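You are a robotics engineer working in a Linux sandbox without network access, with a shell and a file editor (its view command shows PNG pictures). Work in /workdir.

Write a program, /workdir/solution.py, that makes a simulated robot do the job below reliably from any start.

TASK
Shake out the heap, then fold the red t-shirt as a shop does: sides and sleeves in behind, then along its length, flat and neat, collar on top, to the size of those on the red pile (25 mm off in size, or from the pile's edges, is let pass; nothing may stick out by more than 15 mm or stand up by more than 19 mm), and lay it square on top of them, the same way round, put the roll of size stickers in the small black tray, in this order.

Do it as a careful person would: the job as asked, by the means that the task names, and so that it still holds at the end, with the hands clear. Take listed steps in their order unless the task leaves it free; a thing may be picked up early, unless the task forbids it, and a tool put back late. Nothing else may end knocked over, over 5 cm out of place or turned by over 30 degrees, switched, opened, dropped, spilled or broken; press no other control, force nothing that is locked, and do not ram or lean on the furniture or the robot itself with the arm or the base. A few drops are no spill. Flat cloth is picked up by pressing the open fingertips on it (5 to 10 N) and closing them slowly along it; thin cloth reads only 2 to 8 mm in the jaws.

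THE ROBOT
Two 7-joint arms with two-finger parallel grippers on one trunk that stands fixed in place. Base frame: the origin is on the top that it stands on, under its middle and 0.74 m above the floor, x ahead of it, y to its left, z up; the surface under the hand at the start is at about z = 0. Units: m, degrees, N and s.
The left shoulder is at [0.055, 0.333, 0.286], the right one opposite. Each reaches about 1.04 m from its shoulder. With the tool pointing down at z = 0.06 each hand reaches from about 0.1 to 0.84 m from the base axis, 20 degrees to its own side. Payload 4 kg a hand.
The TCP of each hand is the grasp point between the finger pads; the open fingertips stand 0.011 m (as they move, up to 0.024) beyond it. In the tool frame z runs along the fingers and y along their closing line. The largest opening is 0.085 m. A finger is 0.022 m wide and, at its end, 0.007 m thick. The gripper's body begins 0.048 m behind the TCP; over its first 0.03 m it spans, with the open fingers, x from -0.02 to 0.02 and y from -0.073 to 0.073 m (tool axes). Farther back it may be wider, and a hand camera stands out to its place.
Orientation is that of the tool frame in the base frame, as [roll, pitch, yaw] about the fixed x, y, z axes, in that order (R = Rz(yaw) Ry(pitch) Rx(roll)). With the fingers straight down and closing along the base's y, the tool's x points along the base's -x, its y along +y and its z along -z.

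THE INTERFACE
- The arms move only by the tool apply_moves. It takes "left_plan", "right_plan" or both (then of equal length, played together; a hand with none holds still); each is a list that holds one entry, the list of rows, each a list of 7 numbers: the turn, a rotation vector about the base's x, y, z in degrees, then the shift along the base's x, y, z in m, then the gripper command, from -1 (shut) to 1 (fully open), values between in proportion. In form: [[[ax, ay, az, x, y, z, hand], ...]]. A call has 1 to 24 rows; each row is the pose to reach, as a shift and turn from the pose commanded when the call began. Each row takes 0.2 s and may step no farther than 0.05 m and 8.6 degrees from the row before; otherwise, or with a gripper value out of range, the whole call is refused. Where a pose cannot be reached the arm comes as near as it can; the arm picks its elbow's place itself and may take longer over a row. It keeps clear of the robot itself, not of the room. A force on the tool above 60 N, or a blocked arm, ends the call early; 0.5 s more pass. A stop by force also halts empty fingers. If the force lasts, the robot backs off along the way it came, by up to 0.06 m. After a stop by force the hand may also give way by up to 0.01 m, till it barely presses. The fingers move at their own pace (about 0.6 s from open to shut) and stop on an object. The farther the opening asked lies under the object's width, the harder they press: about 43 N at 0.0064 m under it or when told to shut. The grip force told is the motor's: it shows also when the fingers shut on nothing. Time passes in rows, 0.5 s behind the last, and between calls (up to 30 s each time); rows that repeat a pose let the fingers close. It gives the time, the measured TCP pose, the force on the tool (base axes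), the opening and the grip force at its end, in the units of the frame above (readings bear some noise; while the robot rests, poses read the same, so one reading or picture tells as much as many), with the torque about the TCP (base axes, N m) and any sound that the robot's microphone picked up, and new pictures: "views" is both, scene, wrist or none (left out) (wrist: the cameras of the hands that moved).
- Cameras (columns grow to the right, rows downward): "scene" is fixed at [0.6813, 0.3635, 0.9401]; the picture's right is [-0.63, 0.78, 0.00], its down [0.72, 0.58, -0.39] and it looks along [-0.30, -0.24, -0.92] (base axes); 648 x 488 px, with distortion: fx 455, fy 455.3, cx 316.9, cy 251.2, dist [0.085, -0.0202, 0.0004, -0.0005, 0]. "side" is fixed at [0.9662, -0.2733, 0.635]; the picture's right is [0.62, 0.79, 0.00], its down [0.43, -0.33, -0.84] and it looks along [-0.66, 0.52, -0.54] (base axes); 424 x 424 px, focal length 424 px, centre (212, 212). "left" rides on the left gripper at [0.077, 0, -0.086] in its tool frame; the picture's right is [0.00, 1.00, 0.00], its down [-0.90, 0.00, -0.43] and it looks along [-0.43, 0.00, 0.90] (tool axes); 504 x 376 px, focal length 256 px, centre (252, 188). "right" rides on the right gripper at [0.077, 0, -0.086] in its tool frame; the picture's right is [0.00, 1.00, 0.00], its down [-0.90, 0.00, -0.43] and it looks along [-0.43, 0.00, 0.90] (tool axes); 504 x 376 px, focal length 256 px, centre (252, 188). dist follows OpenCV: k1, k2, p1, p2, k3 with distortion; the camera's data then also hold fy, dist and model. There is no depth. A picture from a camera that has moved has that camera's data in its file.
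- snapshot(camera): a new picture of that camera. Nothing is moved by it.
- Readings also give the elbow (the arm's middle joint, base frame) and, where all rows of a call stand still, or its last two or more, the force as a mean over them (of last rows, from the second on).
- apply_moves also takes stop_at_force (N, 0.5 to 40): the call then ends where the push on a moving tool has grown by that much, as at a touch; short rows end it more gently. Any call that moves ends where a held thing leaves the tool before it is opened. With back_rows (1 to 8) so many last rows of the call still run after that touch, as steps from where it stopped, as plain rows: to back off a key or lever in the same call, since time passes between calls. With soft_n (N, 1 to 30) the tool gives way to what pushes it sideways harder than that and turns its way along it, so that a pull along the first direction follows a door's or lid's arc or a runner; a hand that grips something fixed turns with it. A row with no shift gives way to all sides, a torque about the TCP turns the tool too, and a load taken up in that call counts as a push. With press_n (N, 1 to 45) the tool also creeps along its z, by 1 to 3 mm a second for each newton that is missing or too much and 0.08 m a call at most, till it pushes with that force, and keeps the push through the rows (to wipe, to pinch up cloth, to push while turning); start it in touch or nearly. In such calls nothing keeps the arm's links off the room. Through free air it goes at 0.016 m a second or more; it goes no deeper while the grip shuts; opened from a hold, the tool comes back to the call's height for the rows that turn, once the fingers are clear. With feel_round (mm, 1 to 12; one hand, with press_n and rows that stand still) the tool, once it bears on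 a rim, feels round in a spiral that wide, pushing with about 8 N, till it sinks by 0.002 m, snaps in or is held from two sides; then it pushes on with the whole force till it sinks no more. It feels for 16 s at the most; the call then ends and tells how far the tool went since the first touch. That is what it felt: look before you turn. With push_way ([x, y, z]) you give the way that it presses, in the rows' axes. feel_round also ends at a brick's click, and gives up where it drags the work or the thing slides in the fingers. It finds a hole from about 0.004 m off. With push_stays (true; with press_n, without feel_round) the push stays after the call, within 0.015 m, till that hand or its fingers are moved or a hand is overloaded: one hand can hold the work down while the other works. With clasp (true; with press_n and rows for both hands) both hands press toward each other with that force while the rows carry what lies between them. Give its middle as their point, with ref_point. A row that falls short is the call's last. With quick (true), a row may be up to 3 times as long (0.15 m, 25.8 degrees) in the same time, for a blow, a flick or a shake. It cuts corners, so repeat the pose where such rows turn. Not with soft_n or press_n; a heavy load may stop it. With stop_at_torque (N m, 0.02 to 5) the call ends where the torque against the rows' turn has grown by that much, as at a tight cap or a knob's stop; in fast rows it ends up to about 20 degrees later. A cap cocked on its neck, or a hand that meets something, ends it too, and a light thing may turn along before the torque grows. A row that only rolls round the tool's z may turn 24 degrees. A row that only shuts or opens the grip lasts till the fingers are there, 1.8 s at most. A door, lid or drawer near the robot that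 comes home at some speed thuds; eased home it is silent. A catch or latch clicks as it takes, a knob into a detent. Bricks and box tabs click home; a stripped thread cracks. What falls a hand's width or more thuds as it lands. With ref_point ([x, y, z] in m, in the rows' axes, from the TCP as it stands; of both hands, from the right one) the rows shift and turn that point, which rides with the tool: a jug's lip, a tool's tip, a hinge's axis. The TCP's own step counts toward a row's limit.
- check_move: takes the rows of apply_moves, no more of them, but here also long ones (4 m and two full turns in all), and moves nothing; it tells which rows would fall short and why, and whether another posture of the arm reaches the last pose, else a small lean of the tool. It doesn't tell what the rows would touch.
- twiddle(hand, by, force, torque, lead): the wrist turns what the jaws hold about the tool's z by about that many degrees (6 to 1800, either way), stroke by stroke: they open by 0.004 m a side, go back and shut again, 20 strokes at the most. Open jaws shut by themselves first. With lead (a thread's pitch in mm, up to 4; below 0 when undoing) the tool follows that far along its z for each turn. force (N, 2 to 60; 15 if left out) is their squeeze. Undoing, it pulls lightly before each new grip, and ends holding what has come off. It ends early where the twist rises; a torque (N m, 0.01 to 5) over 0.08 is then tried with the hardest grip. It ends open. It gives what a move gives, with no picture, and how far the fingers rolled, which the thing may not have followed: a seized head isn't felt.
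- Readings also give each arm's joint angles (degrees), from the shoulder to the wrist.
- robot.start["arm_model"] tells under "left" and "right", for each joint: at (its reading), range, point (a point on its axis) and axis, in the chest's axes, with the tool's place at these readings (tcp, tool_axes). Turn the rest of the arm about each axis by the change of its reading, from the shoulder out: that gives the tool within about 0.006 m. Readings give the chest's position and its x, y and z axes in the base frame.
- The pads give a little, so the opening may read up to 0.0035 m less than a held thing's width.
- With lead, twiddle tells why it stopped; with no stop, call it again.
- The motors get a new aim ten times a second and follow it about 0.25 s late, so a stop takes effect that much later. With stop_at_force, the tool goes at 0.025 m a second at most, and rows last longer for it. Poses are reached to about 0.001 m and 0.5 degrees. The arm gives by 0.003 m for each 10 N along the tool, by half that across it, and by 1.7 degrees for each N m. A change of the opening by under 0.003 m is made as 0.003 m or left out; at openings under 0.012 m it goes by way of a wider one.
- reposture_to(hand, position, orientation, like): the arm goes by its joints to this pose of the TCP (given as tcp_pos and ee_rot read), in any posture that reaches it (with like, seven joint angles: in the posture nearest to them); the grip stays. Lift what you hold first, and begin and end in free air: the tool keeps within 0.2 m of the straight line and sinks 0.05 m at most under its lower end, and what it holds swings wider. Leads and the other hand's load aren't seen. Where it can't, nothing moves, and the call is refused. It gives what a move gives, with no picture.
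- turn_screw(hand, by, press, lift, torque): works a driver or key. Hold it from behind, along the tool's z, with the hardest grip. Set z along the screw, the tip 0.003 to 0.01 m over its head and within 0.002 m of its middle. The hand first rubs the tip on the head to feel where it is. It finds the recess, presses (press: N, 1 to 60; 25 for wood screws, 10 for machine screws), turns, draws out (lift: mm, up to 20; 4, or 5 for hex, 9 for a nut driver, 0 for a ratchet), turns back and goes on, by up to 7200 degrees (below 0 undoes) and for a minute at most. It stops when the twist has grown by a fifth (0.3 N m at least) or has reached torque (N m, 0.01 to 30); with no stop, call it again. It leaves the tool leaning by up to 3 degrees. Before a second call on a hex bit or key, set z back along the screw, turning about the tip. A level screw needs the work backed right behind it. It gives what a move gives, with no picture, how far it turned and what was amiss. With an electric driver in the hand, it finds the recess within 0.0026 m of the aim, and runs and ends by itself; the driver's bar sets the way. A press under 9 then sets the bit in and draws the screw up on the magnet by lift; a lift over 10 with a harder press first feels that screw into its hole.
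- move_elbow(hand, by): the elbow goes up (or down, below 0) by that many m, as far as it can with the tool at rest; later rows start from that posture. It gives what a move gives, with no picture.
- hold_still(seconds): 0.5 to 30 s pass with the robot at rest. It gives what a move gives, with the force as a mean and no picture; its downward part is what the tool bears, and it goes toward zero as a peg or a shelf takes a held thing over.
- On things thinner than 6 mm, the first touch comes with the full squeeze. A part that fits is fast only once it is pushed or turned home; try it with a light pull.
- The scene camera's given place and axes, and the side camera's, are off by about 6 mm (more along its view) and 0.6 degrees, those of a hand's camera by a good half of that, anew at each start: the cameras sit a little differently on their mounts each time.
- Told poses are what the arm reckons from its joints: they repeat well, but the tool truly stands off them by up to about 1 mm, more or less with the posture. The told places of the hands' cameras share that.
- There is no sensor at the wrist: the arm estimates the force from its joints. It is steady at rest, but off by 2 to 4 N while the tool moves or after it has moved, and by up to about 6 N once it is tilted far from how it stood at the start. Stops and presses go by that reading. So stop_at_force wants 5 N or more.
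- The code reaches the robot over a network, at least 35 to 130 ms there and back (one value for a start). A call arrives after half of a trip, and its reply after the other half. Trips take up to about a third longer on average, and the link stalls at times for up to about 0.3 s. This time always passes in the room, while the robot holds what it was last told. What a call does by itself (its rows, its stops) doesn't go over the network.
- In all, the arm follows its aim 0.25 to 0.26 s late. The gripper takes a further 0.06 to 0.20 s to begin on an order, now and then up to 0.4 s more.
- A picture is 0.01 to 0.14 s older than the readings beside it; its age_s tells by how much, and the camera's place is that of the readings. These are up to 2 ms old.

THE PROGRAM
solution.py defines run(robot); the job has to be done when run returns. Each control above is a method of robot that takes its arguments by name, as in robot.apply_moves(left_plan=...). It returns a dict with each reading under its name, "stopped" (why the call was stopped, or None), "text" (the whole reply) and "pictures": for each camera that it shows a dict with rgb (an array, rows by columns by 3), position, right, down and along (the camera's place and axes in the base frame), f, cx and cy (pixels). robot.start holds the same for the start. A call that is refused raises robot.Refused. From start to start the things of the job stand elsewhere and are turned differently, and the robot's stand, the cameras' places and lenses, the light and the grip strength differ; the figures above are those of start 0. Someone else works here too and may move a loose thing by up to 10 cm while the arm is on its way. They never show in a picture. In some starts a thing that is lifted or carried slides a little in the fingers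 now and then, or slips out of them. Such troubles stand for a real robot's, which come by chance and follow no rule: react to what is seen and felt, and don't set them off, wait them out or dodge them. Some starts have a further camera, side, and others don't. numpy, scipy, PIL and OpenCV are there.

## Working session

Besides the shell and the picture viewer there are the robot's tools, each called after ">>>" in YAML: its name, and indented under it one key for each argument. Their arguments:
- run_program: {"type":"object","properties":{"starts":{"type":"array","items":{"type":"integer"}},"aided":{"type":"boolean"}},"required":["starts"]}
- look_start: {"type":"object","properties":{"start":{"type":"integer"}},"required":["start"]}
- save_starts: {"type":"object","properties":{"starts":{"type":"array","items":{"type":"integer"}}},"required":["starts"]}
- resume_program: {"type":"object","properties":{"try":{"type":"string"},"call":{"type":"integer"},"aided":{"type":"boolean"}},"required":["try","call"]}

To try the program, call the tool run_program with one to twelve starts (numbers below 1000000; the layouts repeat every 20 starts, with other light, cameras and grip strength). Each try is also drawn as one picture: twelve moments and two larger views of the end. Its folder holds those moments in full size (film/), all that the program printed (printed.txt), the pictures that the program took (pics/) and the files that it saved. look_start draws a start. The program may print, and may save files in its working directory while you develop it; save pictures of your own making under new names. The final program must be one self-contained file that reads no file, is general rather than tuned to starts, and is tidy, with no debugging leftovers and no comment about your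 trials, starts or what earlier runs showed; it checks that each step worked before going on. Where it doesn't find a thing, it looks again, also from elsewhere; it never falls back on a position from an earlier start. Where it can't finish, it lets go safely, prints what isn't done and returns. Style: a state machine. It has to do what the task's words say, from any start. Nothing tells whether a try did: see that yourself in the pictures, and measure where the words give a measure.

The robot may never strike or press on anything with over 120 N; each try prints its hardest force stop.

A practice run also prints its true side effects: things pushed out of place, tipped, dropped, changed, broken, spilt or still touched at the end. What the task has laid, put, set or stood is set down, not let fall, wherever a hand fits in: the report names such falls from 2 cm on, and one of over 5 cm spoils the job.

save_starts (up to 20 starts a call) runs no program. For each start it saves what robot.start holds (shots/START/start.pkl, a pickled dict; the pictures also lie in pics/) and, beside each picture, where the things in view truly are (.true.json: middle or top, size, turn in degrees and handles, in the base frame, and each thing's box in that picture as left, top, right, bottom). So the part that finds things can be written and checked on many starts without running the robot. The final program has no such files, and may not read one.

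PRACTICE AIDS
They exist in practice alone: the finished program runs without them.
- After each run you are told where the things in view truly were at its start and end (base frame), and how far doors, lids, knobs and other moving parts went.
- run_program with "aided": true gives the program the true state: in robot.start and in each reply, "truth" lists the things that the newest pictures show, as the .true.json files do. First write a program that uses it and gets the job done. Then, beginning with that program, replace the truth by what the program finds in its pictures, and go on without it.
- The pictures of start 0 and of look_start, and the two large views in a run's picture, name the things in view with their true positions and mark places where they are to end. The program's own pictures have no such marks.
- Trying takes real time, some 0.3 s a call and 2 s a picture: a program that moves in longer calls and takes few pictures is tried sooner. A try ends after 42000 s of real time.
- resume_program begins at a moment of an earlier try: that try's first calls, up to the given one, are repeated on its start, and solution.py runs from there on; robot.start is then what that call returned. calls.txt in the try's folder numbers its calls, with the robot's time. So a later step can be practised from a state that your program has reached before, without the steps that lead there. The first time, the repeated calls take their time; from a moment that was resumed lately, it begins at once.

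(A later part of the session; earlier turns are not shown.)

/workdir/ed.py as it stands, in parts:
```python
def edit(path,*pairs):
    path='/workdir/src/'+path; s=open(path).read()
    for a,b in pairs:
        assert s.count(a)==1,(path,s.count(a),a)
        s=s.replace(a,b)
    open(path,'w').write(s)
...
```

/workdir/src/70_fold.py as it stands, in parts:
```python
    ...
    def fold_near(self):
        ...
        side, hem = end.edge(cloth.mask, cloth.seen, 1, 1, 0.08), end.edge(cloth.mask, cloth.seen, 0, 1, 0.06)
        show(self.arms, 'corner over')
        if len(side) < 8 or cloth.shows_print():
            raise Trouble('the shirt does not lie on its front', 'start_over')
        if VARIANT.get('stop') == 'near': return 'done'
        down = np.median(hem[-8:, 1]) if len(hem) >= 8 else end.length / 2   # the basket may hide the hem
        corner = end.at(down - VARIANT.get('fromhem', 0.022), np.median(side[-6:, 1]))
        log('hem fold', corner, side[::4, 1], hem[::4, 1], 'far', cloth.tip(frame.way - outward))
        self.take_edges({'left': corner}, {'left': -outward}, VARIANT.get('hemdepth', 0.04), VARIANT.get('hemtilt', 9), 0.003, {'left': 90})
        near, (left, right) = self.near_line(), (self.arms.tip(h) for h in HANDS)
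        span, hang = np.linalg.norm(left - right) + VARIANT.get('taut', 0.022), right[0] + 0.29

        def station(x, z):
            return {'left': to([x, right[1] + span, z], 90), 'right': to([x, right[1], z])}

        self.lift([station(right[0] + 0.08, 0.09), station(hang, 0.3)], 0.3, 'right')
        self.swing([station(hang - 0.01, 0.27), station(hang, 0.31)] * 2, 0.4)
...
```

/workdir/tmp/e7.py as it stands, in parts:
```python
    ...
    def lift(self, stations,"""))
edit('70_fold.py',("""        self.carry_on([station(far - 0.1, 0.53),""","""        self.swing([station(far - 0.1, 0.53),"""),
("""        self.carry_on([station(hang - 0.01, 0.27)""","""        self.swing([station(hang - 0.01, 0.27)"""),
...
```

```bash
cd /workdir; cat src/10_motion.py src/55_small.py
```

```text
from collections import Counter
from contextlib import suppress

import cv2
import numpy as np
from scipy import ndimage
from scipy.spatial import cKDTree
from scipy.spatial.transform import Rotation

HANDS = ('left', 'right')
SIDE = {'left': 1.0, 'right': -1.0}
SHOULDER = {'left': np.array([0.06, 0.33, 0.286]), 'right': np.array([0.06, -0.33, 0.286])}
UPPER_ARM, FOREARM, WRIST_TO_TIP = 0.42, 0.314, 0.334
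TIP = 0.024          # the shut fingertips stand this far beyond the TCP
WIDE = 0.085
POINT_DOWN = Rotation.from_euler('xyz', [180, 0, 180], degrees=True)


def unit(v):
    v = np.asarray(v, float)
    return v / (np.linalg.norm(v) + 1e-12)


def heading(v):
    return float(np.degrees(np.arctan2(v[1], v[0])))


def along(degrees):
    return np.array([np.cos(np.radians(degrees)), np.sin(np.radians(degrees))])


def normal(v):
    return np.array([-v[1], v[0]])


def wrap(angle, centre=0.0, period=360.0):
    return centre + (angle - centre + period / 2) % period - period / 2


def above(p, z):
    return np.array([p[0], p[1], z])


def tool_rotation(yaw, lean):
    """The tool pointing down, turned by yaw, then leaning by the level vector lean (degrees)."""
    tip = Rotation.from_rotvec(np.radians([lean[1], -lean[0], 0.0]))
    return tip * Rotation.from_euler('z', yaw, degrees=True) * POINT_DOWN


def reaches(hand, p, leans):
    """For each lean: can the arm put its fingertips at p, with its elbow up?"""
    angle = np.radians(np.linalg.norm(leans, axis=1)) + 1e-9
    axis = np.c_[np.radians(leans) * (np.sin(angle) / angle)[:, None], -np.cos(angle)]
    wrist = p - WRIST_TO_TIP * axis - SHOULDER[hand]
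    span, radius = np.linalg.norm(wrist, axis=1), np.hypot(wrist[:, 0], wrist[:, 1])
    bend = (span ** 2 + FOREARM ** 2 - UPPER_ARM ** 2) / (2 * span * FOREARM)
    slope = np.arctan2(wrist[:, 2], radius) - np.arccos(np.clip(bend, -1, 1))
    forearm = np.c_[wrist[:, :2] * (np.cos(slope) / radius)[:, None], np.sin(slope)]
    straight = (forearm * axis).sum(1) > np.cos(np.radians(108))
    return (span > 0.255) & (span < 0.715) & (radius > 0.10) & straight


LEAN_STEPS = np.array(sorted(np.arange(-45, 120, 0.5), key=abs))


def least_lean(hand, p, lean=(0.0, 0.0), way=None):
    """The lean nearest to the wanted one, changed along way, with which p is in reach (or None)."""
    outward = unit((p - SHOULDER[hand])[:2])
    way = outward if way is None else way * np.sign(way @ outward + 1e-9)
    leans = np.asarray(lean) + LEAN_STEPS[:, None] * way
    good = reaches(hand, p, leans)
    return leans[good.argmax()] if good.any() else None


def wrist_roll(hand, p, yaw, lean):
    """About where the arm's last joint stands in this pose; it ends at 175 degrees either way."""
    wrist = (p - SHOULDER[hand])[:2] - WRIST_TO_TIP * np.radians(lean)
    return 180 + SIDE[hand] * (heading(wrist) - yaw + 0.3 * (lean @ normal(unit(wrist))))


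def to(p=None, yaw=None, gap=None, lean=None, rows=1):
    """A waypoint of the fingertips; what is left out stays, but a new place is met upright if it can be."""
    if lean is None and p is not None:
        lean = (0.0, 0.0)
    return {'p': p, 'yaw': yaw, 'lean': lean, 'gap': gap, 'rows': rows}


class Arms:
    """Moves the fingertips of one or both hands through waypoints."""

    def __init__(self, robot):
        self.robot = robot
        self.reply = robot.start
        self.gap = {h: self.width(h) if self.width(h) > 0.016 else 0.0 for h in HANDS}

    def width(self, hand):
        return self.reply[hand + '_grip_width']

    def force(self, hand):
        return np.array(self.reply[hand + '_force'])

    def tcp(self, hand):
        turn = Rotation.from_euler('xyz', self.reply[hand + '_ee_rot'], degrees=True)
        return np.array(self.reply[hand + '_tcp_pos']), turn

    def state(self, hand):
        """x, y, z of the fingertips, yaw, lean (two numbers) and opening."""
        p, turn = self.tcp(hand)
        axis = turn.apply([0, 0, 1])
        lean = unit(axis[:2]) * np.degrees(np.arccos(np.clip(-axis[2], -1, 1)))
        yaw = -np.degrees((tool_rotation(0, lean).inv() * turn).as_rotvec()[2])
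        return np.r_[p + TIP * axis, wrap(yaw, 160 * SIDE[hand]), lean, self.gap[hand]]

    def tip(self, hand):
        return self.state(hand)[:3]

    def unwind(self, hand, state):
        """Go to a state in the elbow-up posture that all other moves count on."""
        azimuth = -SIDE[hand] * heading(state[:3] - SHOULDER[hand])
        like = [azimuth, 15, 0, 85, 0, 80, wrap(180 - azimuth - SIDE[hand] * state[3])]
        place, turn = self.pose(hand, state)
        self.reply = self.robot.reposture_to(hand=hand, position=place.tolist(), like=like,
                                             orientation=turn.as_euler('xyz', degrees=True).tolist())

    def keep_elbow_up(self, hand):
        """Bring back an elbow that has swung aside, if the hand is open and in free air; if need be farther from the shoulder."""
        for limit, radius in ((40, 0.0), (80, 0.42)):
            state = self.state(hand)
            if abs(self.reply[hand + '_joint angles'][2]) < limit or state[6] < 0.06 or state[2] < 0.28:
                return
            log('unwinding', hand, self.reply[hand + '_joint angles'])
            outward = state[:2] - SHOULDER[hand][:2]
            state[:2] += unit(outward) * max(0.0, radius - np.linalg.norm(outward))
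            with suppress(self.robot.Refused):
                self.unwind(hand, state)

    @staticmethod
    def pose(hand, state):
        lean = least_lean(hand, state[:3], state[4:6])
        turn = tool_rotation(state[3], state[4:6] if lean is None else lean)
        return state[:3] - TIP * turn.apply([0, 0, 1]), turn

    def leg(self, begin, end, step, turn, least):
        """Evenly spaced rows from one state of the hands to the next."""
        share = np.linspace(0, 1, 17)
        cost = np.full(len(share) - 1, 1e-6)
        for h in begin:
            poses = [self.pose(h, begin[h] + u * (end[h] - begin[h])) for u in share]
            cost = np.maximum(cost, [max(np.linalg.norm(b[0] - a[0]) / step, np.degrees((b[1] * a[1].inv()).magnitude()) / turn)
                                     for a, b in zip(poses, poses[1:])])
        total = np.r_[0, np.cumsum(cost)]
        count = max(least, int(np.ceil(total[-1])))
        shares = np.interp(np.arange(1, count + 1) / count, total / total[-1], share)
        return [{h: begin[h] + u * (end[h] - begin[h]) for h in begin} for u in shares]

    def move(self, ways, speed=0.24, views=None, within=0.015, **options):
        """Run the waypoints of each hand in step. False if the move was stopped or fell short."""
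        if not ways:
            return True
        ways = {h: w if isinstance(w, list) else [w] for h, w in ways.items()}
        quick = speed > 0.25
        now = {h: self.state(h) for h in ways}
        rows = []
        for i in range(max(len(w) for w in ways.values())):
            goal, least = {h: s.copy() for h, s in now.items()}, 1
            for h, way in ways.items():
                point = way[i] if i < len(way) else to()
                least = max(least, point['rows'])
                for key, part in (('p', slice(0, 3)), ('yaw', 3), ('lean', slice(4, 6)), ('gap', 6)):
                    if point[key] is not None:
                        goal[h][part] = point[key]
            rows += self.leg(now, goal, 0.2 * speed, 17.0 if quick else 7.6, least)
            now = goal
        if quick:
            options['quick'] = True
        while rows:
            rows = self.play(rows, 3 if quick else 1, views, options)
            if self.reply['stopped']:
                return False
        return 'press_n' in options or all(np.linalg.norm(self.tip(h) - now[h][:3]) < within for h in ways)

    def play(self, rows, scale, views, options):
        """Send as many rows as one call takes; gives back the rest."""
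        origin = {h: self.tcp(h) for h in rows[0]}
        last, plans, rest = dict(origin), {h: [] for h in origin}, list(rows)
        for _ in range(24):
            poses = {h: self.pose(h, rest[0][h]) for h in origin}
            turns = {h: (poses[h][1] * last[h][1].inv()).as_rotvec() for h in origin}
            excess = max(max(np.linalg.norm(poses[h][0] - last[h][0]) / 0.0498, np.degrees(np.linalg.norm(turns[h])) / 8.5)
                         for h in origin) / scale
            share = 1 / np.ceil(max(excess, 1))
            for h, (p, turn) in origin.items():
                last[h] = (last[h][0] + share * (poses[h][0] - last[h][0]), Rotation.from_rotvec(share * turns[h]) * last[h][1])
                self.gap[h] = rest[0][h][6]
                grip = np.clip(2 * self.gap[h] / WIDE - 1, -1, 1)
                plans[h].append(np.r_[np.degrees((last[h][1] * turn.inv()).as_rotvec()), last[h][0] - p, grip].tolist())
            if share == 1:
                rest.pop(0)
            if not rest:
                options = dict(options, views=views) if views else options
                break
        self.reply = self.robot.apply_moves(**{h + '_plan': [plan] for h, plan in plans.items()}, **options)
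        return rest

    def approach(self, finder, near):
        """Find a small thing and look at it from close by until two looks agree."""
        for _ in range(4):
            found = self.seek(finder, near)
            if found is None:
                break
            last, near = near, getattr(found, 'middle', found)
            if np.linalg.norm(near - last) < 0.04:
                return found
        raise Trouble('the roll or the tray is not found')

    def carry_roll(self, goal, floor=0.0, rim=0.0):
        """Take the roll by its sides and set it down at goal, on a floor behind a rim of these heights."""
        self.roll = self.approach(find_roll, self.roll)
        far = max((self.roll, goal), key=lambda p: np.linalg.norm(p - SHOULDER['left'][:2]))
        yaw, lean = stance('left', above(far, ROLL_GRIP), heading(far - SHOULDER['left'][:2]) + 90, 180)
        slant = 0.009 * np.radians(lean)

        def at(p, z, **more):
            return to(above(p + slant, ROLL_GRIP + z), lean=lean, **more)

        view, = self.look(left=at(self.roll, 0.075, yaw=yaw, gap=WIDE))
        roll = find_roll(view)
        if roll is None or np.linalg.norm(roll - self.roll) > 0.015:
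            raise Trouble('the roll has moved')
        self.move({'left': [at(roll, 0.0), to(gap=ROLL_SIZE - 0.004, rows=4), to(rows=2)]}, 0.15)
        show(self.arms, 'roll')
        log('roll grip', self.arms.reply['left_gripper_force'])
        held = self.arms.reply['left_gripper_force'] > 8
        if held:
            distance = np.linalg.norm(roll - goal)
            way = [at(roll, 0.009), at(goal + 0.13 * unit(roll - goal), 0.009)] if distance > 0.15 else []
            way += [at(goal + min(distance, 0.125) * unit(roll - goal), rim + 0.01), at(goal, rim + 0.01), at(goal, floor + 0.009)]
            held = self.move({'left': way}, 0.2)
            self.roll = self.arms.tip('left')[:2] - slant
        if held:
            self.move({'left': at(goal, floor - 0.0005, rows=2)}, 0.1)
        self.let_go(['left'], gap=ROLL_SIZE + 0.014, rise=0.08)
        if not held:
            raise Trouble('the roll was not carried')

    def carry_tray(self, goal, way=None):
        """Take the tray by its right wall and set it down at goal, passing in front of the basket."""
        tray = self.approach(find_tray, self.tray)
        self.tray, wall = tray.middle, along(wrap(heading(tray.way), -75, 90))
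        turn = 0.0 if way is None else wrap(heading(way) - heading(tray.way), 0, 90)
        reach = TRAY_SIZE / 2 - 0.002
        begin, end = tray.middle + reach * wall, goal + reach * along(heading(wall) + turn)
        yaw = heading(wall) + 270
        leans = [least_lean('left', above(p, 0.01), way=normal(wall)) for p in (begin, end)]
        lean = max([np.zeros(2)] + [v for v in leans if v is not None], key=np.linalg.norm)
        self.move({'left': to(above(begin, 0.11), yaw, 0.034, lean)}, FAST)
        self.move({'left': [to(above(begin, 0.011), lean=lean), to(gap=0.0, rows=3), to(rows=2)]}, 0.15)
        show(self.arms, 'tray')
        held = self.holds('left')
        if held:
            self.tray_home = self.tray_home or tray
            self.undone['tray'] = 'the tray is not back in its place'
            corner = np.array([max(begin[0], end[0]), min(begin[1], end[1])])
            held = self.move({'left': [to(above(begin, 0.018), lean=lean), to(above(corner, 0.018), lean=lean),
                                       to(above(end, 0.018), yaw + turn, lean=lean), to(above(end, 0.011), lean=lean, rows=2)]}, 0.2)
            self.tray = self.arms.tip('left')[:2] - reach * wall
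        self.let_go(['left'])
        if not held:
            raise Trouble('the tray was not carried')

    def clear_roll(self):
        """Set the roll aside, beside the basket, to make room for the shirt."""
        self.carry_roll(np.array([self.table_edge - 0.05, self.basket[1] + 0.04]))
        return 'clear_tray'

    def clear_tray(self):
        self.carry_tray(np.array([self.table_edge - 0.172, self.basket[1] + 0.095]))
        return 'gather'

    def return_tray(self):
        self.carry_tray(self.tray_home.middle, self.tray_home.way)
        self.tray = self.approach(find_tray, self.tray).middle
        log('tray back', self.tray - self.tray_home.middle)
        if np.linalg.norm(self.tray - self.tray_home.middle) > 0.025:
            raise Trouble('the tray does not stand where it stood')
        self.undone.pop('tray', None)
        return 'stow_roll' if self.stacked else 'leave'

    def stow_roll(self):
        self.carry_roll(self.tray, 0.004, TRAY_TOP)
        return 'check_roll'

    def check_roll(self):
        self.roll = self.approach(find_roll, self.roll)
        view, = self.views(['left'])
        tray = find_tray(view) or self.approach(find_tray, self.tray)
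        self.tray = tray.middle
        log('roll in tray', tray.local(self.roll))
        if np.abs(tray.local(self.roll)).max() > (TRAY_SIZE - ROLL_SIZE) / 2:
            raise Trouble('the roll is not in the tray', 'stow_roll')
        del self.undone['roll']
        return 'leave'
```

```bash
cd /workdir; cat src/60_shake.py src/75_length.py src/80_stack.py
```

```text
    # ---- from the heap to a spread shirt

    def middle_y(self):
        return (self.pile_side() + self.basket[1]) / 2

    def overview(self, centre, spread=0.26, skew=0.0, z=0.40):
        """Both cameras look in toward a place from either side of it."""
        return self.look(**{h: [self.lifted(h), to([centre[0] + SIDE[h] * skew, centre[1] + SIDE[h] * spread, z], 270 * SIDE[h], WIDE)]
                            for h in HANDS})

    def stand_aside(self, hand):
        place = [0.36, self.basket[1] + 0.05 if hand == 'left' else self.pile.middle[1], 0.38]
        if np.linalg.norm(self.arms.tip(hand) - place) > 0.02:
            self.move({hand: [self.lifted(hand), to(place, 230 * SIDE[hand], WIDE)]}, FAST)

    def take_tip(self, hand, tip, outward, usual=None):
        """Look at a corner of the cloth from close by, then pinch it."""
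        yaw, lean = stance(hand, above(tip, 0.005), heading(outward) + 90, usual)
        view, = self.look(**{hand: to(above(tip, 0.13), yaw, WIDE, lean)})
        cloth = Cloth([view], self.bench(), 0.006)
        again = cloth.tip(outward, tip, 0.06)
        if again is None or np.linalg.norm(again - tip) > 0.045:
            raise Trouble('the cloth has moved')
        log('tip', tip, again, cloth.inward(again), yaw, lean)
        for depth in (0.018, 0.026):
            self.pinch({hand: (again + depth * cloth.inward(again), yaw, lean)}, 0.05, z=0.008)
            if self.holds(hand):
                return
            self.let_go([hand])
        raise Trouble('the corner of the cloth cannot be pinched')

    def gather(self):
        """Take the corner that was laid ready, or else the bit that stands out most from the heap."""
        cloth = Cloth(self.overview([self.table_edge - 0.3, self.middle_y() - 0.1]), self.bench(), 0.02)
        if area(cloth.mask) < 0.01:
            cloth = Cloth(self.overview([self.table_edge - 0.2, self.middle_y() + 0.05], z=0.46), self.bench(), 0.02)
        if area(cloth.mask) < 0.005:
            raise Trouble('the shirt is not found')
        corner, self.corner = self.corner, None
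        tip, outward = (cloth.tip(corner[1], corner[0], 0.13), corner[1]) if corner else self.outermost(cloth)
        if tip is None:
            raise Trouble('no corner of the shirt is in reach')
        self.stand_aside('left')
        self.move({'right': to(above(tip, 0.3), -180)}, FAST)
        self.take_tip('right', tip, outward)
        return 'shake'

    def outermost(self, cloth):
        """The bit in reach that stands out most from the heap, and the way it points."""
        if area(cloth.mask) < 0.08:
            middle = GRID[cloth.mask].mean(0)
            cloth = Cloth(self.overview(middle, 0.19, 0.12, 0.35) + self.overview(middle, 0.19, -0.12, 0.35), self.bench(), 0.008)
        tips = [p for p in cloth.lobes() if reaches('right', above(p, 0.005), np.outer([-15, 0, 25], unit(p - SHOULDER['right'][:2]))).any()]
        log('lobes', [np.round(t, 3).tolist() for t in tips[:4]])
        if 'lobe' in VARIANT: tips = tips[min(len(tips) - 1, VARIANT.pop('lobe')):]
        return (tips[0], unit(tips[0] - GRID[cloth.mask].mean(0))) if tips else (None, None)

    def raised(self, hand):
        """The first waypoint on the way up with the shirt: not too near the shoulder, where the elbow would swing round."""
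        return to(np.maximum(self.arms.tip(hand), [0.42, -np.inf, 0.25]))

    def shake(self):
        """Let the shirt hang from one hand, shake it, draw it off so that its lowest corner trails, and take that with the other."""
        hand = self.holder()
        if hand is None:
            return 'gather'
        other = HANDS[hand == 'left']
        self.stand_aside(other)
        y, draw, z = (min(self.middle_y() + 0.08, 0.3), -0.6, 0.33) if hand == 'right' else (self.middle_y() - 0.22, 0.56, 0.42)
        top, end = np.array([0.47, y, 0.88]), np.array([0.40, y + draw, z])
        for way, speed in (([self.raised(hand), to(top, 140 * SIDE[hand])], 0.4),
                           ([to(top - [0, 0, 0.08]), to(top)] * 3 + [to(rows=2)], 0.7),
                           ([to(top + [0, 0.02 * SIDE[hand], -0.14]), to(end, 100 * SIDE[hand])], 0.3)):
            self.move({hand: way}, speed)
            if not self.holds(hand):
                raise Trouble('the cloth has slipped from the fingers', 'start_over')
        outward = unit((top - end)[:2])
        view, = self.look(**{other: peer(other, top[:2] - 0.02 * outward, 0.5, 180 * SIDE[other])})
        show(self.arms, 'trailing')
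        tip = Cloth([view], self.bench(), 0.006).tip(outward)
        if tip is None:
            raise Trouble('no corner trails on the table')
        tangled = np.linalg.norm(above(tip, 0) - end) < 0.53
        if tangled:
            self.move({hand: to(above(tip - 0.2 * outward, 0.06))})
            self.let_go([hand], gap=0.04)
            self.stand_aside(hand)
        self.take_tip(other, tip, outward, 110 * SIDE[other])
        if tangled:
            raise Trouble('the shirt did not hang from a corner')
        return 'spread'

    def spread(self):
        """Stretch the shirt between the two corners, shake it out and draw it onto the table."""
        x, y, span = self.table_edge - 0.02, self.pile_side() - 0.12, DIAGONAL

        def station(x, z, aside=0.0, slack=0.0):
            return {'left': to([x, y + aside + span - slack, z], 110), 'right': to([x, y + aside, z], -110)}

        self.carry_on([station(0.5, 0.35, 0.08, 0.16), station(x - 0.1, 0.6, 0.04, 0.08)], 0.4)
        self.carry_on([station(x - 0.1, 0.6)], 0.1, stop_at_force=7)
        show(self.arms, 'stretched')
        y, span = self.arms.tip('right')[1], self.arms.tip('left')[1] - self.arms.tip('right')[1]
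        self.swing([station(x - 0.06, 0.52), station(x - 0.1, 0.62)] * 2 + [station(x + 0.05, 0.56)], 0.6)
        near = max(0.24, self.table_edge - 0.52)
        self.carry_on([station(x + 0.05, 0.42), station(near, 0.15),
                       {'left': to([near, y + span, 0.04]), 'right': to([near, y + 0.01, 0.06])}], 0.3)
        show(self.arms, 'laid')
        drawn = np.array([0.15, 0.055, 0.0])   # the shirt comes to lie this much nearer than its held corners
        self.frame = frame_through([CUFF_TOP, (HEM[0], -HEM[1])], [self.arms.tip(h) - drawn for h in ('right', 'left')])
        self.let_go(['right'], gap=0.04)
        return 'take_shoulder'

    def take_shoulder(self):
        """Find the collar, and pinch the shoulder where the first side is to be folded."""
        view, = self.look(right=[to(above(self.arms.tip('right'), 0.3), -150), peer('right', self.frame.at(0.12, -0.16), 0.5, -180)])
        show(self.arms, 'diagonal')
        cloth = Cloth([view], self.bench())
        shape = np.vstack([trace(NECK[:3], 1), trace(NECK + [SEAM, CUFF_TOP, CUFF_LOW, ARMPIT, (0.4, HEM[1])], -1)])
        frame, miss = cloth.fit(shape, self.frame, 0.12, 20)
        log('diagonal fit', frame.middle, heading(frame.way), miss, cloth.shows_print())
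        if miss > 0.0085:
            farthest = cloth.tip([1, 0])   # it lies nearer to the hand that had the hem
            self.hand_over = farthest is not None and farthest[1] < self.arms.tip('left')[1] - DIAGONAL / 2
            raise Trouble('the shirt does not lie spread between a cuff and its hem', 'start_over')
        if not cloth.shows_print() or VARIANT.pop('other', 0):
            self.corner = frame.at(CUFF_TOP[0], -CUFF_TOP[1]), -unit(normal(frame.way) + 0.3 * frame.way)
            self.let_go(['left'])
            raise Trouble('the shirt was lifted by its other sleeve', 'gather')
        mark = (SHOULDER_GRIP, -self.half_width() - 0.018)
        yaw, lean = stance('right', above(frame.at(*mark), 0.003), heading(frame.way) + 90, -150)
        view, = self.look(right=to(above(frame.at(*mark), 0.16), yaw, WIDE, lean))
        collar = np.vstack([trace(NECK[:2], 1), trace(NECK + [SEAM, CUFF_TOP], -1)])
        frame, miss = Cloth([view], self.bench()).fit(collar, frame, 0.02, 6)
        log('shoulder', frame.at(*mark), miss, yaw, lean)
        if miss > 0.009:
            raise Trouble('the shirt has moved')
        self.pinch({'right': (frame.at(*mark), yaw, lean)}, 0.035)
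        if not self.holds('right'):
            self.let_go(['right'])
            raise Trouble('the shoulder cannot be pinched')
        self.shoulder_yaw = yaw - heading(frame.way) + 90
        return 'turn_over'

    def half_width(self):
        return self.pile.width / 2 - VARIANT.get('narrow', 0.006)

    def keep_one_hold(self):
        """Let go and stand aside with all hands but one that holds the shirt. Gives that one."""
        keeper = self.holder()
        for hand in HANDS:
            if hand != keeper:
                self.let_go([hand], rise=0.03)
                self.stand_aside(hand)
        return keeper

    def lay_down(self, hand):
        """Lay the shirt in a heap, with the corner that is held drawn out from it."""
        top = np.array([self.table_edge - 0.28, min(self.middle_y() + 0.06, 0.3), 0.86])
        self.corner = top[:2] - [0.0, 0.22], np.array([0.0, -1.0])
        self.move({hand: [self.raised(hand), to(top, 140 * SIDE[hand]), to(rows=4)]}, 0.35)
        self.move({hand: [to(above(top, 0.27)), to(above(self.corner[0], 0.014))]}, 0.3)
        self.let_go([hand], gap=0.04)
        show(self.arms, 'heaped')

    def start_over(self):
        """Shake the shirt anew. If the left hand has a cuff instead of the hem, it lays that ready for the right one."""
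        if self.keep_one_hold() == 'left' and self.hand_over:
            self.lay_down('left')
        self.hand_over = False
        return 'shake'

    # ---- folding along the length

    def fold_length(self):
        """Lift the collar end by the shoulders and turn it over onto the hem."""
        cloth = self.see_shirt(0.0)
        show(self.arms, 'sides in')
        strip = Box(self.frame.at(HEM[0] / 2, 0), self.frame.way, HEM[0], 2 * self.half_width()).fitted(cloth.mask, cloth.seen)
        if strip is None:
            raise Trouble('the folded sides are not seen')
        top = strip.edge(cloth.mask, cloth.seen, 0, -1, 0.06)
        near, far = (strip.edge(cloth.mask, cloth.seen, 1, sign, span=0.9) for sign in (1, -1))
        log('strip', strip.middle, heading(strip.way), strip.length, strip.width, 'top', top[::3, 1], 'near', near[::2, 1], 'far', far[::2, 1])
        if abs(strip.width - self.pile.width) > 0.04 or abs(strip.length - HEM[0]) > 0.05:
            raise Trouble('the sides are not folded in to the width of the pile', 'start_over')
        neck = strip.at(-strip.length / 2, (near[1:5, 1].mean() - far[1:5, 1].mean()) / 2)
        hem = self.hem = strip.at(strip.length / 2, (near[-4:, 1].max() - far[-4:, 1].max()) / 2)
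        frame, slant = Box(neck, unit(hem - neck), 0, 0), strip.way - normal(strip.way)
        corner = cloth.tip(slant)
        half = (near[1:5, 1].mean() + far[1:5, 1].mean()) / 2
        sides = {h: strip.local(neck)[1] - SIDE[h] * (half - VARIANT.get('shin', 0.024)) for h in HANDS}
        shoulders = {h: strip.at(-np.interp(sides[h], top[:, 0], top[:, 1]), sides[h]) for h in HANDS}
        room = self.pile.distance(list(shoulders.values())) - KNUCKLE
        tilt = np.clip(min(100 * (neck[1] + 0.26), 1000 * (room - 0.014)), 0, 5)   # a tilt takes room, and far to the right the wrists meet
        log('room', room)
        self.take_edges(shoulders, {h: frame.way for h in HANDS}, VARIANT.get('shdepth', 0.038), tilt, 0.002 if room > 0.008 else 0.0028,
                        leans=APART, outside=np.clip(room, 0.0, 0.016))
        slack = {'left': [0.0, 0.003], 'right': [0.006, -0.003]}
        held_at = {h: frame.local(self.arms.tip(h)[:2]) - slack[h] for h in HANDS}
        fold = self.pile.length + VARIANT.get('longer', 0.035)
        drag = min(frame.at(2 * fold, 0)[1] - 0.26, frame.at(fold, 0)[1] - self.pile_side() - 0.03)
        log('held at', held_at, 'fold', fold, 'drag', drag, 'neck', neck, 'hem', hem)

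        def station(crease, share, z):
            """The hands at a share of the collar end's length from the crease: -1 as it lay, 1 turned over."""
            apart = np.clip(0.33 - share / 1.5, 0, 1)
            return {h: to(above(crease.at(share * (fold - held_at[h][0]), held_at[h][1]), z), lean=apart * APART[h]) for h in HANDS}

        def carry(stations, back=None, **options):
            if not self.carry(stations, 0.2, **options):
                holding = [h for h in HANDS if self.holds(h)]
                self.move({h: back[h] for h in holding if back}, 0.2)
                self.let_go(HANDS)
                raise Trouble('the collar end has slipped from the fingers', 'draw_back')

        crease = Box(frame.at(fold - drag, 0), frame.way, 0, 0)
        begin, end = (station(Box(frame.at(fold - moved, 0), frame.way, 0, 0), -1, PILE_TOP + 0.07) for moved in (0, drag + 0.015))
        carry([begin, end])
        show(self.arms, 'dragged')
        carry([station(crease, -0.75, 0.13), station(crease, 0.0, 0.17), station(crease, 0.4, 0.14), {h: to() for h in HANDS}], end, views='wrist')
        moved = Cloth(self.views(['left']), self.bench(), 0.008).tip(slant, corner - drag * frame.way, 0.07)
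        log('hem corner', corner - drag * frame.way, moved)
        if moved is not None:
            hem = hem + moved - corner
            way = unit(hem - frame.at(-drag, 0))
            crease = Box(hem - (HEM[0] - fold) * way, way, 0, 0)
        carry([station(crease, 0.7, 0.09), station(crease, 1.0, 0.018)], end)
        show(self.arms, 'turned over')
        self.let_go({h: crease.way for h in HANDS}, 0.03)
        show(self.arms, 'let go')
        self.packet = Box(crease.at(fold / 2 - 0.008, 0), -crease.way, fold - 0.025, strip.width)
        return 'stack'

    def draw_back(self):
        """Tow the shirt by its hem back to where it lay with its sides folded in."""
        way = self.frame.way
        self.stand_aside('right')
        view, = self.look(left=[self.lifted('left'), peer('left', self.hem - 0.25 * way, 0.55, 180)])
        cloth = Cloth([view], self.bench())
        if len(cloth.rim) == 0:
            raise Trouble('the hem is not seen')
        end = cloth.rim[(cloth.rim - cloth.tip(way)) @ way > -0.07]
        across = end @ normal(way)
        middle = end[np.argmin(np.abs(across - (across.min() + across.max()) / 2))]
        log('draw back', middle, self.hem)
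        self.take_edges({'left': middle}, {'left': -way}, 0.036, 4, 0.002)
        home = self.hem + self.arms.tip('left')[:2] - middle
        self.move({'left': [self.lifted('left', 0.02), to(above(home, 0.02)), to(above(home, 0.01))]}, 0.15)
        self.let_go({'left': way})
        show(self.arms, 'drawn back')
        return 'fold_length'

    # ---- onto the pile

    def see_packet(self):
        """Measure the folded shirt on the table with the left camera, and the pile anew with the right one."""
        self.move({'right': to([0.33, self.pile_side(), 0.22])}, FAST)   # out from under the left arm
        shift = np.array([0.0, -0.05]) * (self.setbacks['stack'] % 3)
        left, right = self.look(left=[self.lifted('left'), peer('left', self.packet.middle + shift, 0.55, 180)], hide_pile=False,
                                right=[to([0.35, self.pile.middle[1], 0.35]), peer('right', self.pile.middle + shift, 0.585, -270)])
        right.hide([above(c, z) for c in self.packet.corners() for z in (0, PILE_TOP)])
        pile = find_pile(right)
        log('pile again', pile and (self.pile.local(pile.middle), heading(pile.way) - heading(self.pile.way), pile.length, pile.width))
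        if pile is None or np.linalg.norm(pile.middle - self.pile.middle) > 0.18:
            raise Trouble('the pile is not seen')
        if np.linalg.norm(pile.corners() - self.pile.corners(), axis=1).max() > 0.012:
            self.pile = pile
            self.overhang = Cloth([right], GRID_Y < self.pile_side() + 0.15, PILE_TOP).strays(pile)
        cloth = Cloth([self.without_pile(left)], self.bench(), 0.01)
        rough = find_print(cloth.plan)
        if rough is None or cloth.ink() < 0.8 * PRINT_AREA:
            raise Trouble('the front of the folded shirt does not lie flat on top', 'start_over')
        packet = self.packet.fitted(cloth.mask, cloth.seen) or rough.fitted(cloth.mask, cloth.seen)
        if packet is None:
            raise Trouble('the outline of the folded shirt is not seen')
        log('packet', packet.middle, heading(packet.way), packet.length, packet.width, 'print', packet.local(rough.middle), heading(rough.way), 'stray', cloth.strays(packet), 'ink', cloth.ink())
        if max(abs(packet.length - self.pile.length), abs(packet.width - self.pile.width), cloth.strays(packet)) > 0.033:
            raise Trouble('the folded shirt is not neat or not of the right size', 'start_over')
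        self.packet = packet
        return cloth

    def stack(self):
        """Lift the folded shirt by its sides near the collar, all layers together, and draw it onto the pile from the far side."""
        cloth = self.see_packet()
        packet, pile, half = self.packet, self.pile, self.packet.length / 2
        show(self.arms, 'folded')
        down = max(2 * packet.length - HEM[0] + VARIANT.get('behind', 0.034), 0.055) - half
        inward = {h: -SIDE[h] * normal(packet.way) for h in HANDS}
        edges = {h: packet.edge(cloth.mask, cloth.seen, 1, SIDE[h]) for h in HANDS}
        edges = {h: packet.at(down, SIDE[h] * np.interp(down + np.linspace(0, 0.03, 4), *e.T).max()) for h, e in edges.items()}
        tilt = np.interp(edges['right'][1], [0.24, 0.32], [13, 6])   # far to the left, the right wrist would meet the left arm
        self.take_edges(edges, inward, VARIANT.get('bite', 0.039), tilt, 0.0055, {'left': 90, 'right': -270}, {'right': (0.0, 8.0)})
        held = {h: packet.local(self.arms.tip(h)[:2]) + [0, SIDE[h] * VARIANT.get('spread', 0.013)] for h in HANDS}
        states = {h: self.arms.state(h) for h in HANDS}
        down = np.mean([held[h][0] for h in HANDS])
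        hang, turn = half - down, wrap(heading(pile.way) - heading(packet.way), 90)

        def station(middle, z, share):
            """The hands with the line between them at middle, turned by a share of the whole turn."""
            frame, ways = Box(middle, along(heading(packet.way) + share * turn), 0, 0), {}
            for hand in HANDS:
                p, lean = frame.at(held[hand][0] - down, held[hand][1]), states[hand][4:6]
                lean = np.linalg.norm(lean) * along(heading(lean) + share * turn)
                lean[0] = min(lean[0], np.degrees((p[0] - 0.235) / WRIST_TO_TIP) + 30 * (1 - share))
                ways[hand] = to(above(p, z), min(states[hand][3] + share * turn, 280), lean=lean)
            return ways

        begin, end = packet.at(down, 0), pile.at(down - 0.003, 0.003)
        start, top = begin + hang * packet.way, PILE_TOP + hang + 0.035
        first = pile.at(half + VARIANT.get('beyond', 0.035), VARIANT.get('aside', 0.008))
        log('stack', held, turn, first, end)
        self.lift([station(begin + 0.04 * packet.way, 0.06, 0), station(start, hang + 0.02, 0)], 0.24)
        show(self.arms, 'peeled')
        self.carry_on([station(start, top, 0)] + [station(start + u * (first - start), top, u) for u in np.linspace(0.2, 1, 5)], 0.2)
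        show(self.arms, 'over the pile')
        self.carry([station(first, top - 0.045, 1), station(end + 0.085 * pile.way, PILE_TOP + 0.075, 1),
                    station(end + 0.025 * pile.way, PILE_TOP + 0.028, 1), station(end, PILE_TOP + 0.016, 1)], 0.2)
        show(self.arms, 'on the pile')
        if self.arms.tip('right')[2] > PILE_TOP + 0.06:
            raise Trouble('the cloth has slipped from the fingers', 'start_over')
        self.let_go({h: SIDE[h] * normal(pile.way) for h in HANDS}, 0.04)
        show(self.arms, 'let go')
        self.stacked = True
        return 'inspect'

    def inspect(self):
        """See that the shirt lies square on the pile, with its print showing."""
        self.move({h: self.lifted(h, 0.25) for h in HANDS}, FAST)
        self.stand_aside('left')
        view, = self.look(right=peer('right', self.pile.middle, 0.585, -270), hide_pile=False)
        show(self.arms, 'stacked')
        cloth = Cloth([view], GRID_X > 0.125, PILE_TOP + 0.02)
        shirt = find_print(cloth.plan)
        log('result', shirt and (self.pile.local(shirt.middle), heading(shirt.way) - heading(self.pile.way)), 'stray', cloth.strays(self.pile), 'ink', cloth.ink())
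        square = shirt and shirt.way @ self.pile.way > 0.97 and np.abs(self.pile.local(shirt.middle)).max() < 0.045
        if not square or cloth.ink() < 0.8 * PRINT_AREA or cloth.strays(self.pile) > max(0.031, self.overhang + 0.01):
            raise Trouble('the shirt does not lie square on the pile', 'take_off')
        del self.undone['shirt']
        self.stand_aside('right')
        return 'return_tray'

    def take_off(self):
        """Take the shirt from the pile again."""
        place = self.pile.at(-0.04, 0.0)
        yaw, lean = stance('right', above(place, PILE_TOP), heading(self.pile.way) + 90)
        self.move({'right': to(above(place, 0.2), yaw, 0.05, lean)}, FAST)
        self.pinch({'right': (place, yaw, lean)}, 0.05, PILE_TOP + 0.025, force=6)
        self.stacked = False
        return 'start_over'
```

```bash
cd /workdir; python3 - <<'E'
from ed import *
edit('70_fold.py', ("VARIANT.get('hemtilt', 9), 0.003, {'left': 90})", "VARIANT.get('hemtilt', 9), 0.0041, {'left': 90})"))
E
cat mk.sh; cat build.sh; sed -n 1,200p mock.py | head -120
```

```text
#!/bin/bash
cd /workdir; ./build.sh; cd tmp; python ../mock.py 14 12 15 3 > m1.txt 2>&1 & cd /workdir/tmp/b; python ../../mock.py 5 9 4 0 > ../m2.txt 2>&1; wait; cat ../m1.txt ../m2.txt | sed -E 's/survey 0; find_things 2; clear_roll 4; //; s/array//g; s/\{.roll.*//' | tr '\n' ' ' | sed 's/start /\nstart /g'; echo
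#!/bin/bash
cd /workdir
python - <<'PY' > tmp/variants.py
import pickle,json
V=json.load(open('/workdir/variants.json'))
print('\nVARIANTS =',{round(pickle.load(open(f'/workdir/shots/{n}/start.pkl','rb'))['left_tcp_pos'][0],4):v for n,v in V.items()})
PY
cat src/10_motion.py src/dbg.py src/[2-9]*.py tmp/variants.py > solution.py
"""Kinematic robot + cartoon pictures: the shirt is drawn where the program expects it."""
import sys,warnings; sys.path.insert(0,'/workdir'); warnings.simplefilter('ignore')
from fake import *
import cv2, solution as P
from solution import along,normal,Box,above
OFF={10:(0,0),17:(0,.1),19:(0,.1),2:(0,.1),0:(0,0),3:(0,0),1:(0,.1),9:(0,.1),4:(-.1,-.1),14:(-.1,-.1),5:(0,.2),11:(-.05,-.05),15:(-.05,-.05),12:(-.1,0),18:(-.1,0),6:(0,0)}
PILE={10:(.486,-.401,0),17:(.536,-.311,-3),19:(.536,-.311,-3),2:(.536,-.311,-3),0:(.486,-.401,0),1:(.536,-.311,-3),3:(.481,-.4,11),4:(.342,-.465,4),5:(.521,-.22,2),6:(.468,-.411,-10),9:(.539,-.297,15),11:(.385,-.465,-5),12:(.409,-.453,2),14:(.366,-.446,-2),15:(.384,-.437,4),18:(.353,-.446,5)}
RED=(175,55,55); circ=lambda c,r:[np.array(c)+r*along(a) for a in range(0,360,15)]
def sym(h): return h+[(d,-e) for d,e in h[::-1]]
def shirt(f,half,z,front):
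    out=[([f.at(*p) for p in half],z,RED)]
    if front:
        R=lambda a,b,w:[f.at(d,e) for d,e in((a,-w),(a,w),(b,w),(b,-w))]
        out+=[(R(.155,.19,.08),z,(235,235,235)),(circ(f.at(.25,0),.05),z,(240,215,60)),(R(.29,.32,.105),z,(60,160,170)),(R(.32,.35,.105),z,(70,70,82))]
    return out
class Mock(Fake):
    def __init__(s,n):
        super().__init__(n); T={t['name']:t for t in s.truth}; s.o=np.array(OFF[n]); s.n=n; s.att=None
        s.obj={'roll':np.array(T['roll of size stickers']['centre'][:2]),'tray':np.array(T['small black tray']['centre'][:2])}; s.ty=T['small black tray']['yaw']; s.heap=np.array(T['red t-shirt']['centre'][:2]); s.tip=np.array(T['red t-shirt']['own_corners'][2][:2])
    def scene(s):
        F={}; f=sys._getframe()
        while f: F.setdefault(f.f_code.co_name,f.f_locals); f=f.f_back
        x,y,a=PILE[s.n]; w=along(a); L=[]; job=F['run'].get('job')
        short=lambda d:sym(P.NECK+[(.03,.138),(d,.138)]); full=P.NECK+[P.SEAM,P.CUFF_TOP,P.CUFF_LOW,P.ARMPIT,P.HEM]
        if {'fold_near','fold_far'}&set(F) and not 'over' in F.get('fold_far',{}): s.fr=job.frame
        if 'shake' in F:
            if 'end' in F['shake']: t=F['shake']['top'][:2]; k=np.array([1,np.sign(F['shake']['draw'])*-1]); t=t+k*[0,-.3*(s.__dict__.get('tangle',0)>0)]; L+=[([t,t+k*[.06,-.12],t+k*[.03,-.3],t+k*[-.08,-.3],t+k*[-.06,-.1]],0,RED)]
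        elif 'take_shoulder' in F: L+=shirt(job.frame,sym(full)[:11]+[(P.HEM[0],-P.HEM[1])][:0] if 0 else [p for p in sym(full) if p not in(P.HEM,P.ARMPIT,P.CUFF_LOW)],0,1)
        elif 'fold_near' in F or 'fold_far' in F:
            if hasattr(s,'fr'): L+=shirt(s.fr,short(.672)[:6]+sym(full)[9:],0,0)
        elif 'fold_length' in F or 'draw_back' in F: L+=shirt(Box(s.fr.at(-F.get('fold_length',{}).get('drag',0)*('begin' in F.get('fold_length',{})),0),s.fr.way,0,0),short(.672),0,0)
        elif 'stack' in F: L+=shirt(Box(job.packet.at(-.176,0),job.packet.way,0,0),short(.352),.01,1)
        elif not({'inspect','return_tray','stow_roll','spread','check_roll'}&set(F)): d=P.unit(s.tip-s.heap); L+=[(circ(s.heap,.1),0,RED),([s.tip,s.heap+.06*normal(d),s.heap-.06*normal(d)],0,RED)]
        L+=shirt(Box(np.array([x,y])-.176*w,w,0,0),short(.352),.039,1)
        L+=[(Box(s.obj['tray'],along(s.ty),.11,.11).corners(),.022,(45,45,48)),(circ(s.obj['roll'],.026),.028,(240,240,240)),(circ(s.obj['roll'],.012),.028,(50,40,30))]
        return L+[(Box(s.o+[.395,.62],along(0),.22,.24).corners(),.1,(35,35,38))]
    def picture(s,h):
        x,R,_,_=s.arm[h].fk(s.q[h]); o=x+R@[.077,0,-.086]; A=np.array([[0,1,0],[-.9024,0,-.431],[-.431,0,.9024]])@R.T
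        v,u=np.indices((376,504)); d=np.dstack([(u-252)/256,(v-188)/256,u*0+1])@A; G=o+d*(-o[2]/np.minimum(d[...,2:],-1e-3))
        im=np.where((G[...,:1]<.78+s.o[0]),(160,130,95),(100,90,80)).astype(np.uint8).copy()
        for pts,z,c in s.scene():
            pts=np.array(pts); pts=np.vstack([np.linspace(a,b,8) for a,b in zip(pts,np.roll(pts,-1,0))]); q=(np.c_[pts,np.full(len(pts),z)]-o)@A.T; q=q[q[:,2]>.02]
            if len(q)>2: cv2.fillPoly(im,[np.round((q[:,:2]/q[:,2:]*256+[252,188])*8).astype(np.int32)],c,cv2.LINE_AA,3)
        return dict(rgb=im,position=o,right=A[0],down=A[1],along=A[2],f=256,cx=252,cy=188)
    def rep(s):
        d=super().rep()
        for h,a in s.arm.items(): d[h+'_elbow']=a.fk(s.q[h])[2][3].tolist()
        d['left_gripper_force']=20; d['truth']=[]; d['pictures']={}
        return d
    def apply_moves(s,views=None,**kw):
        tcp=lambda:s.arm['left'].fk(s.q['left'])[0]; a=tcp(); s.t+=5*('press_n' in kw); d=super().apply_moves(**kw); b=tcp()
        if s.att and s.w['left']>(.055 if s.att=='roll' else .01): s.att=None
        elif s.att: s.obj[s.att]=s.obj[s.att]+(b-a)[:2]
        elif b[2]<.04 and 'press_n' not in kw:
            if .04<s.w['left']<.05 and np.linalg.norm(b[:2]-s.obj['roll'])<.02: s.att='roll'
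            elif s.w['left']<.007 and np.linalg.norm(b[:2]-s.obj['tray'])<.07: s.att='tray'
        if views: d['pictures']={h:s.picture(h) for h in s.arm if views=='both' or kw.get(h+'_plan')}; s.last=d['pictures']
        return d
if __name__=='__main__':
    import builtins,os
    for n in map(int,sys.argv[1:]):
        m=Mock(n); print('start',n); P.VARIANT.clear(); P.DEFAULT={'late':0}; P.VARIANTS={}; P.DEFAULT=eval(os.environ.get('V',"{'late':0}")); m.tangle=P.DEFAULT.get('tangle',0); P.LOG=open(f'/workdir/tmp/mock{n}.log','w')
        P.log=lambda *a,o=P.log:(o(*a),a[0]=='==' and (getattr(m,'worst',(9,))[0]<0.02 and print(m.worst,end=''),setattr(m,'worst',(9,)),print(' '+a[1][:3]+a[1][-2:],end='')))
        P.run(m); print('\ntime',round(m.t),'calls',m.ncall,{k:np.round(v,3) for k,v in m.obj.items()}); P.log=P.log.__kwdefaults__['o']
        for h,p in m.last.items(): cv2.imwrite(f'/workdir/tmp/mock_{h}.png',p['rgb'][:,:,::-1])
```

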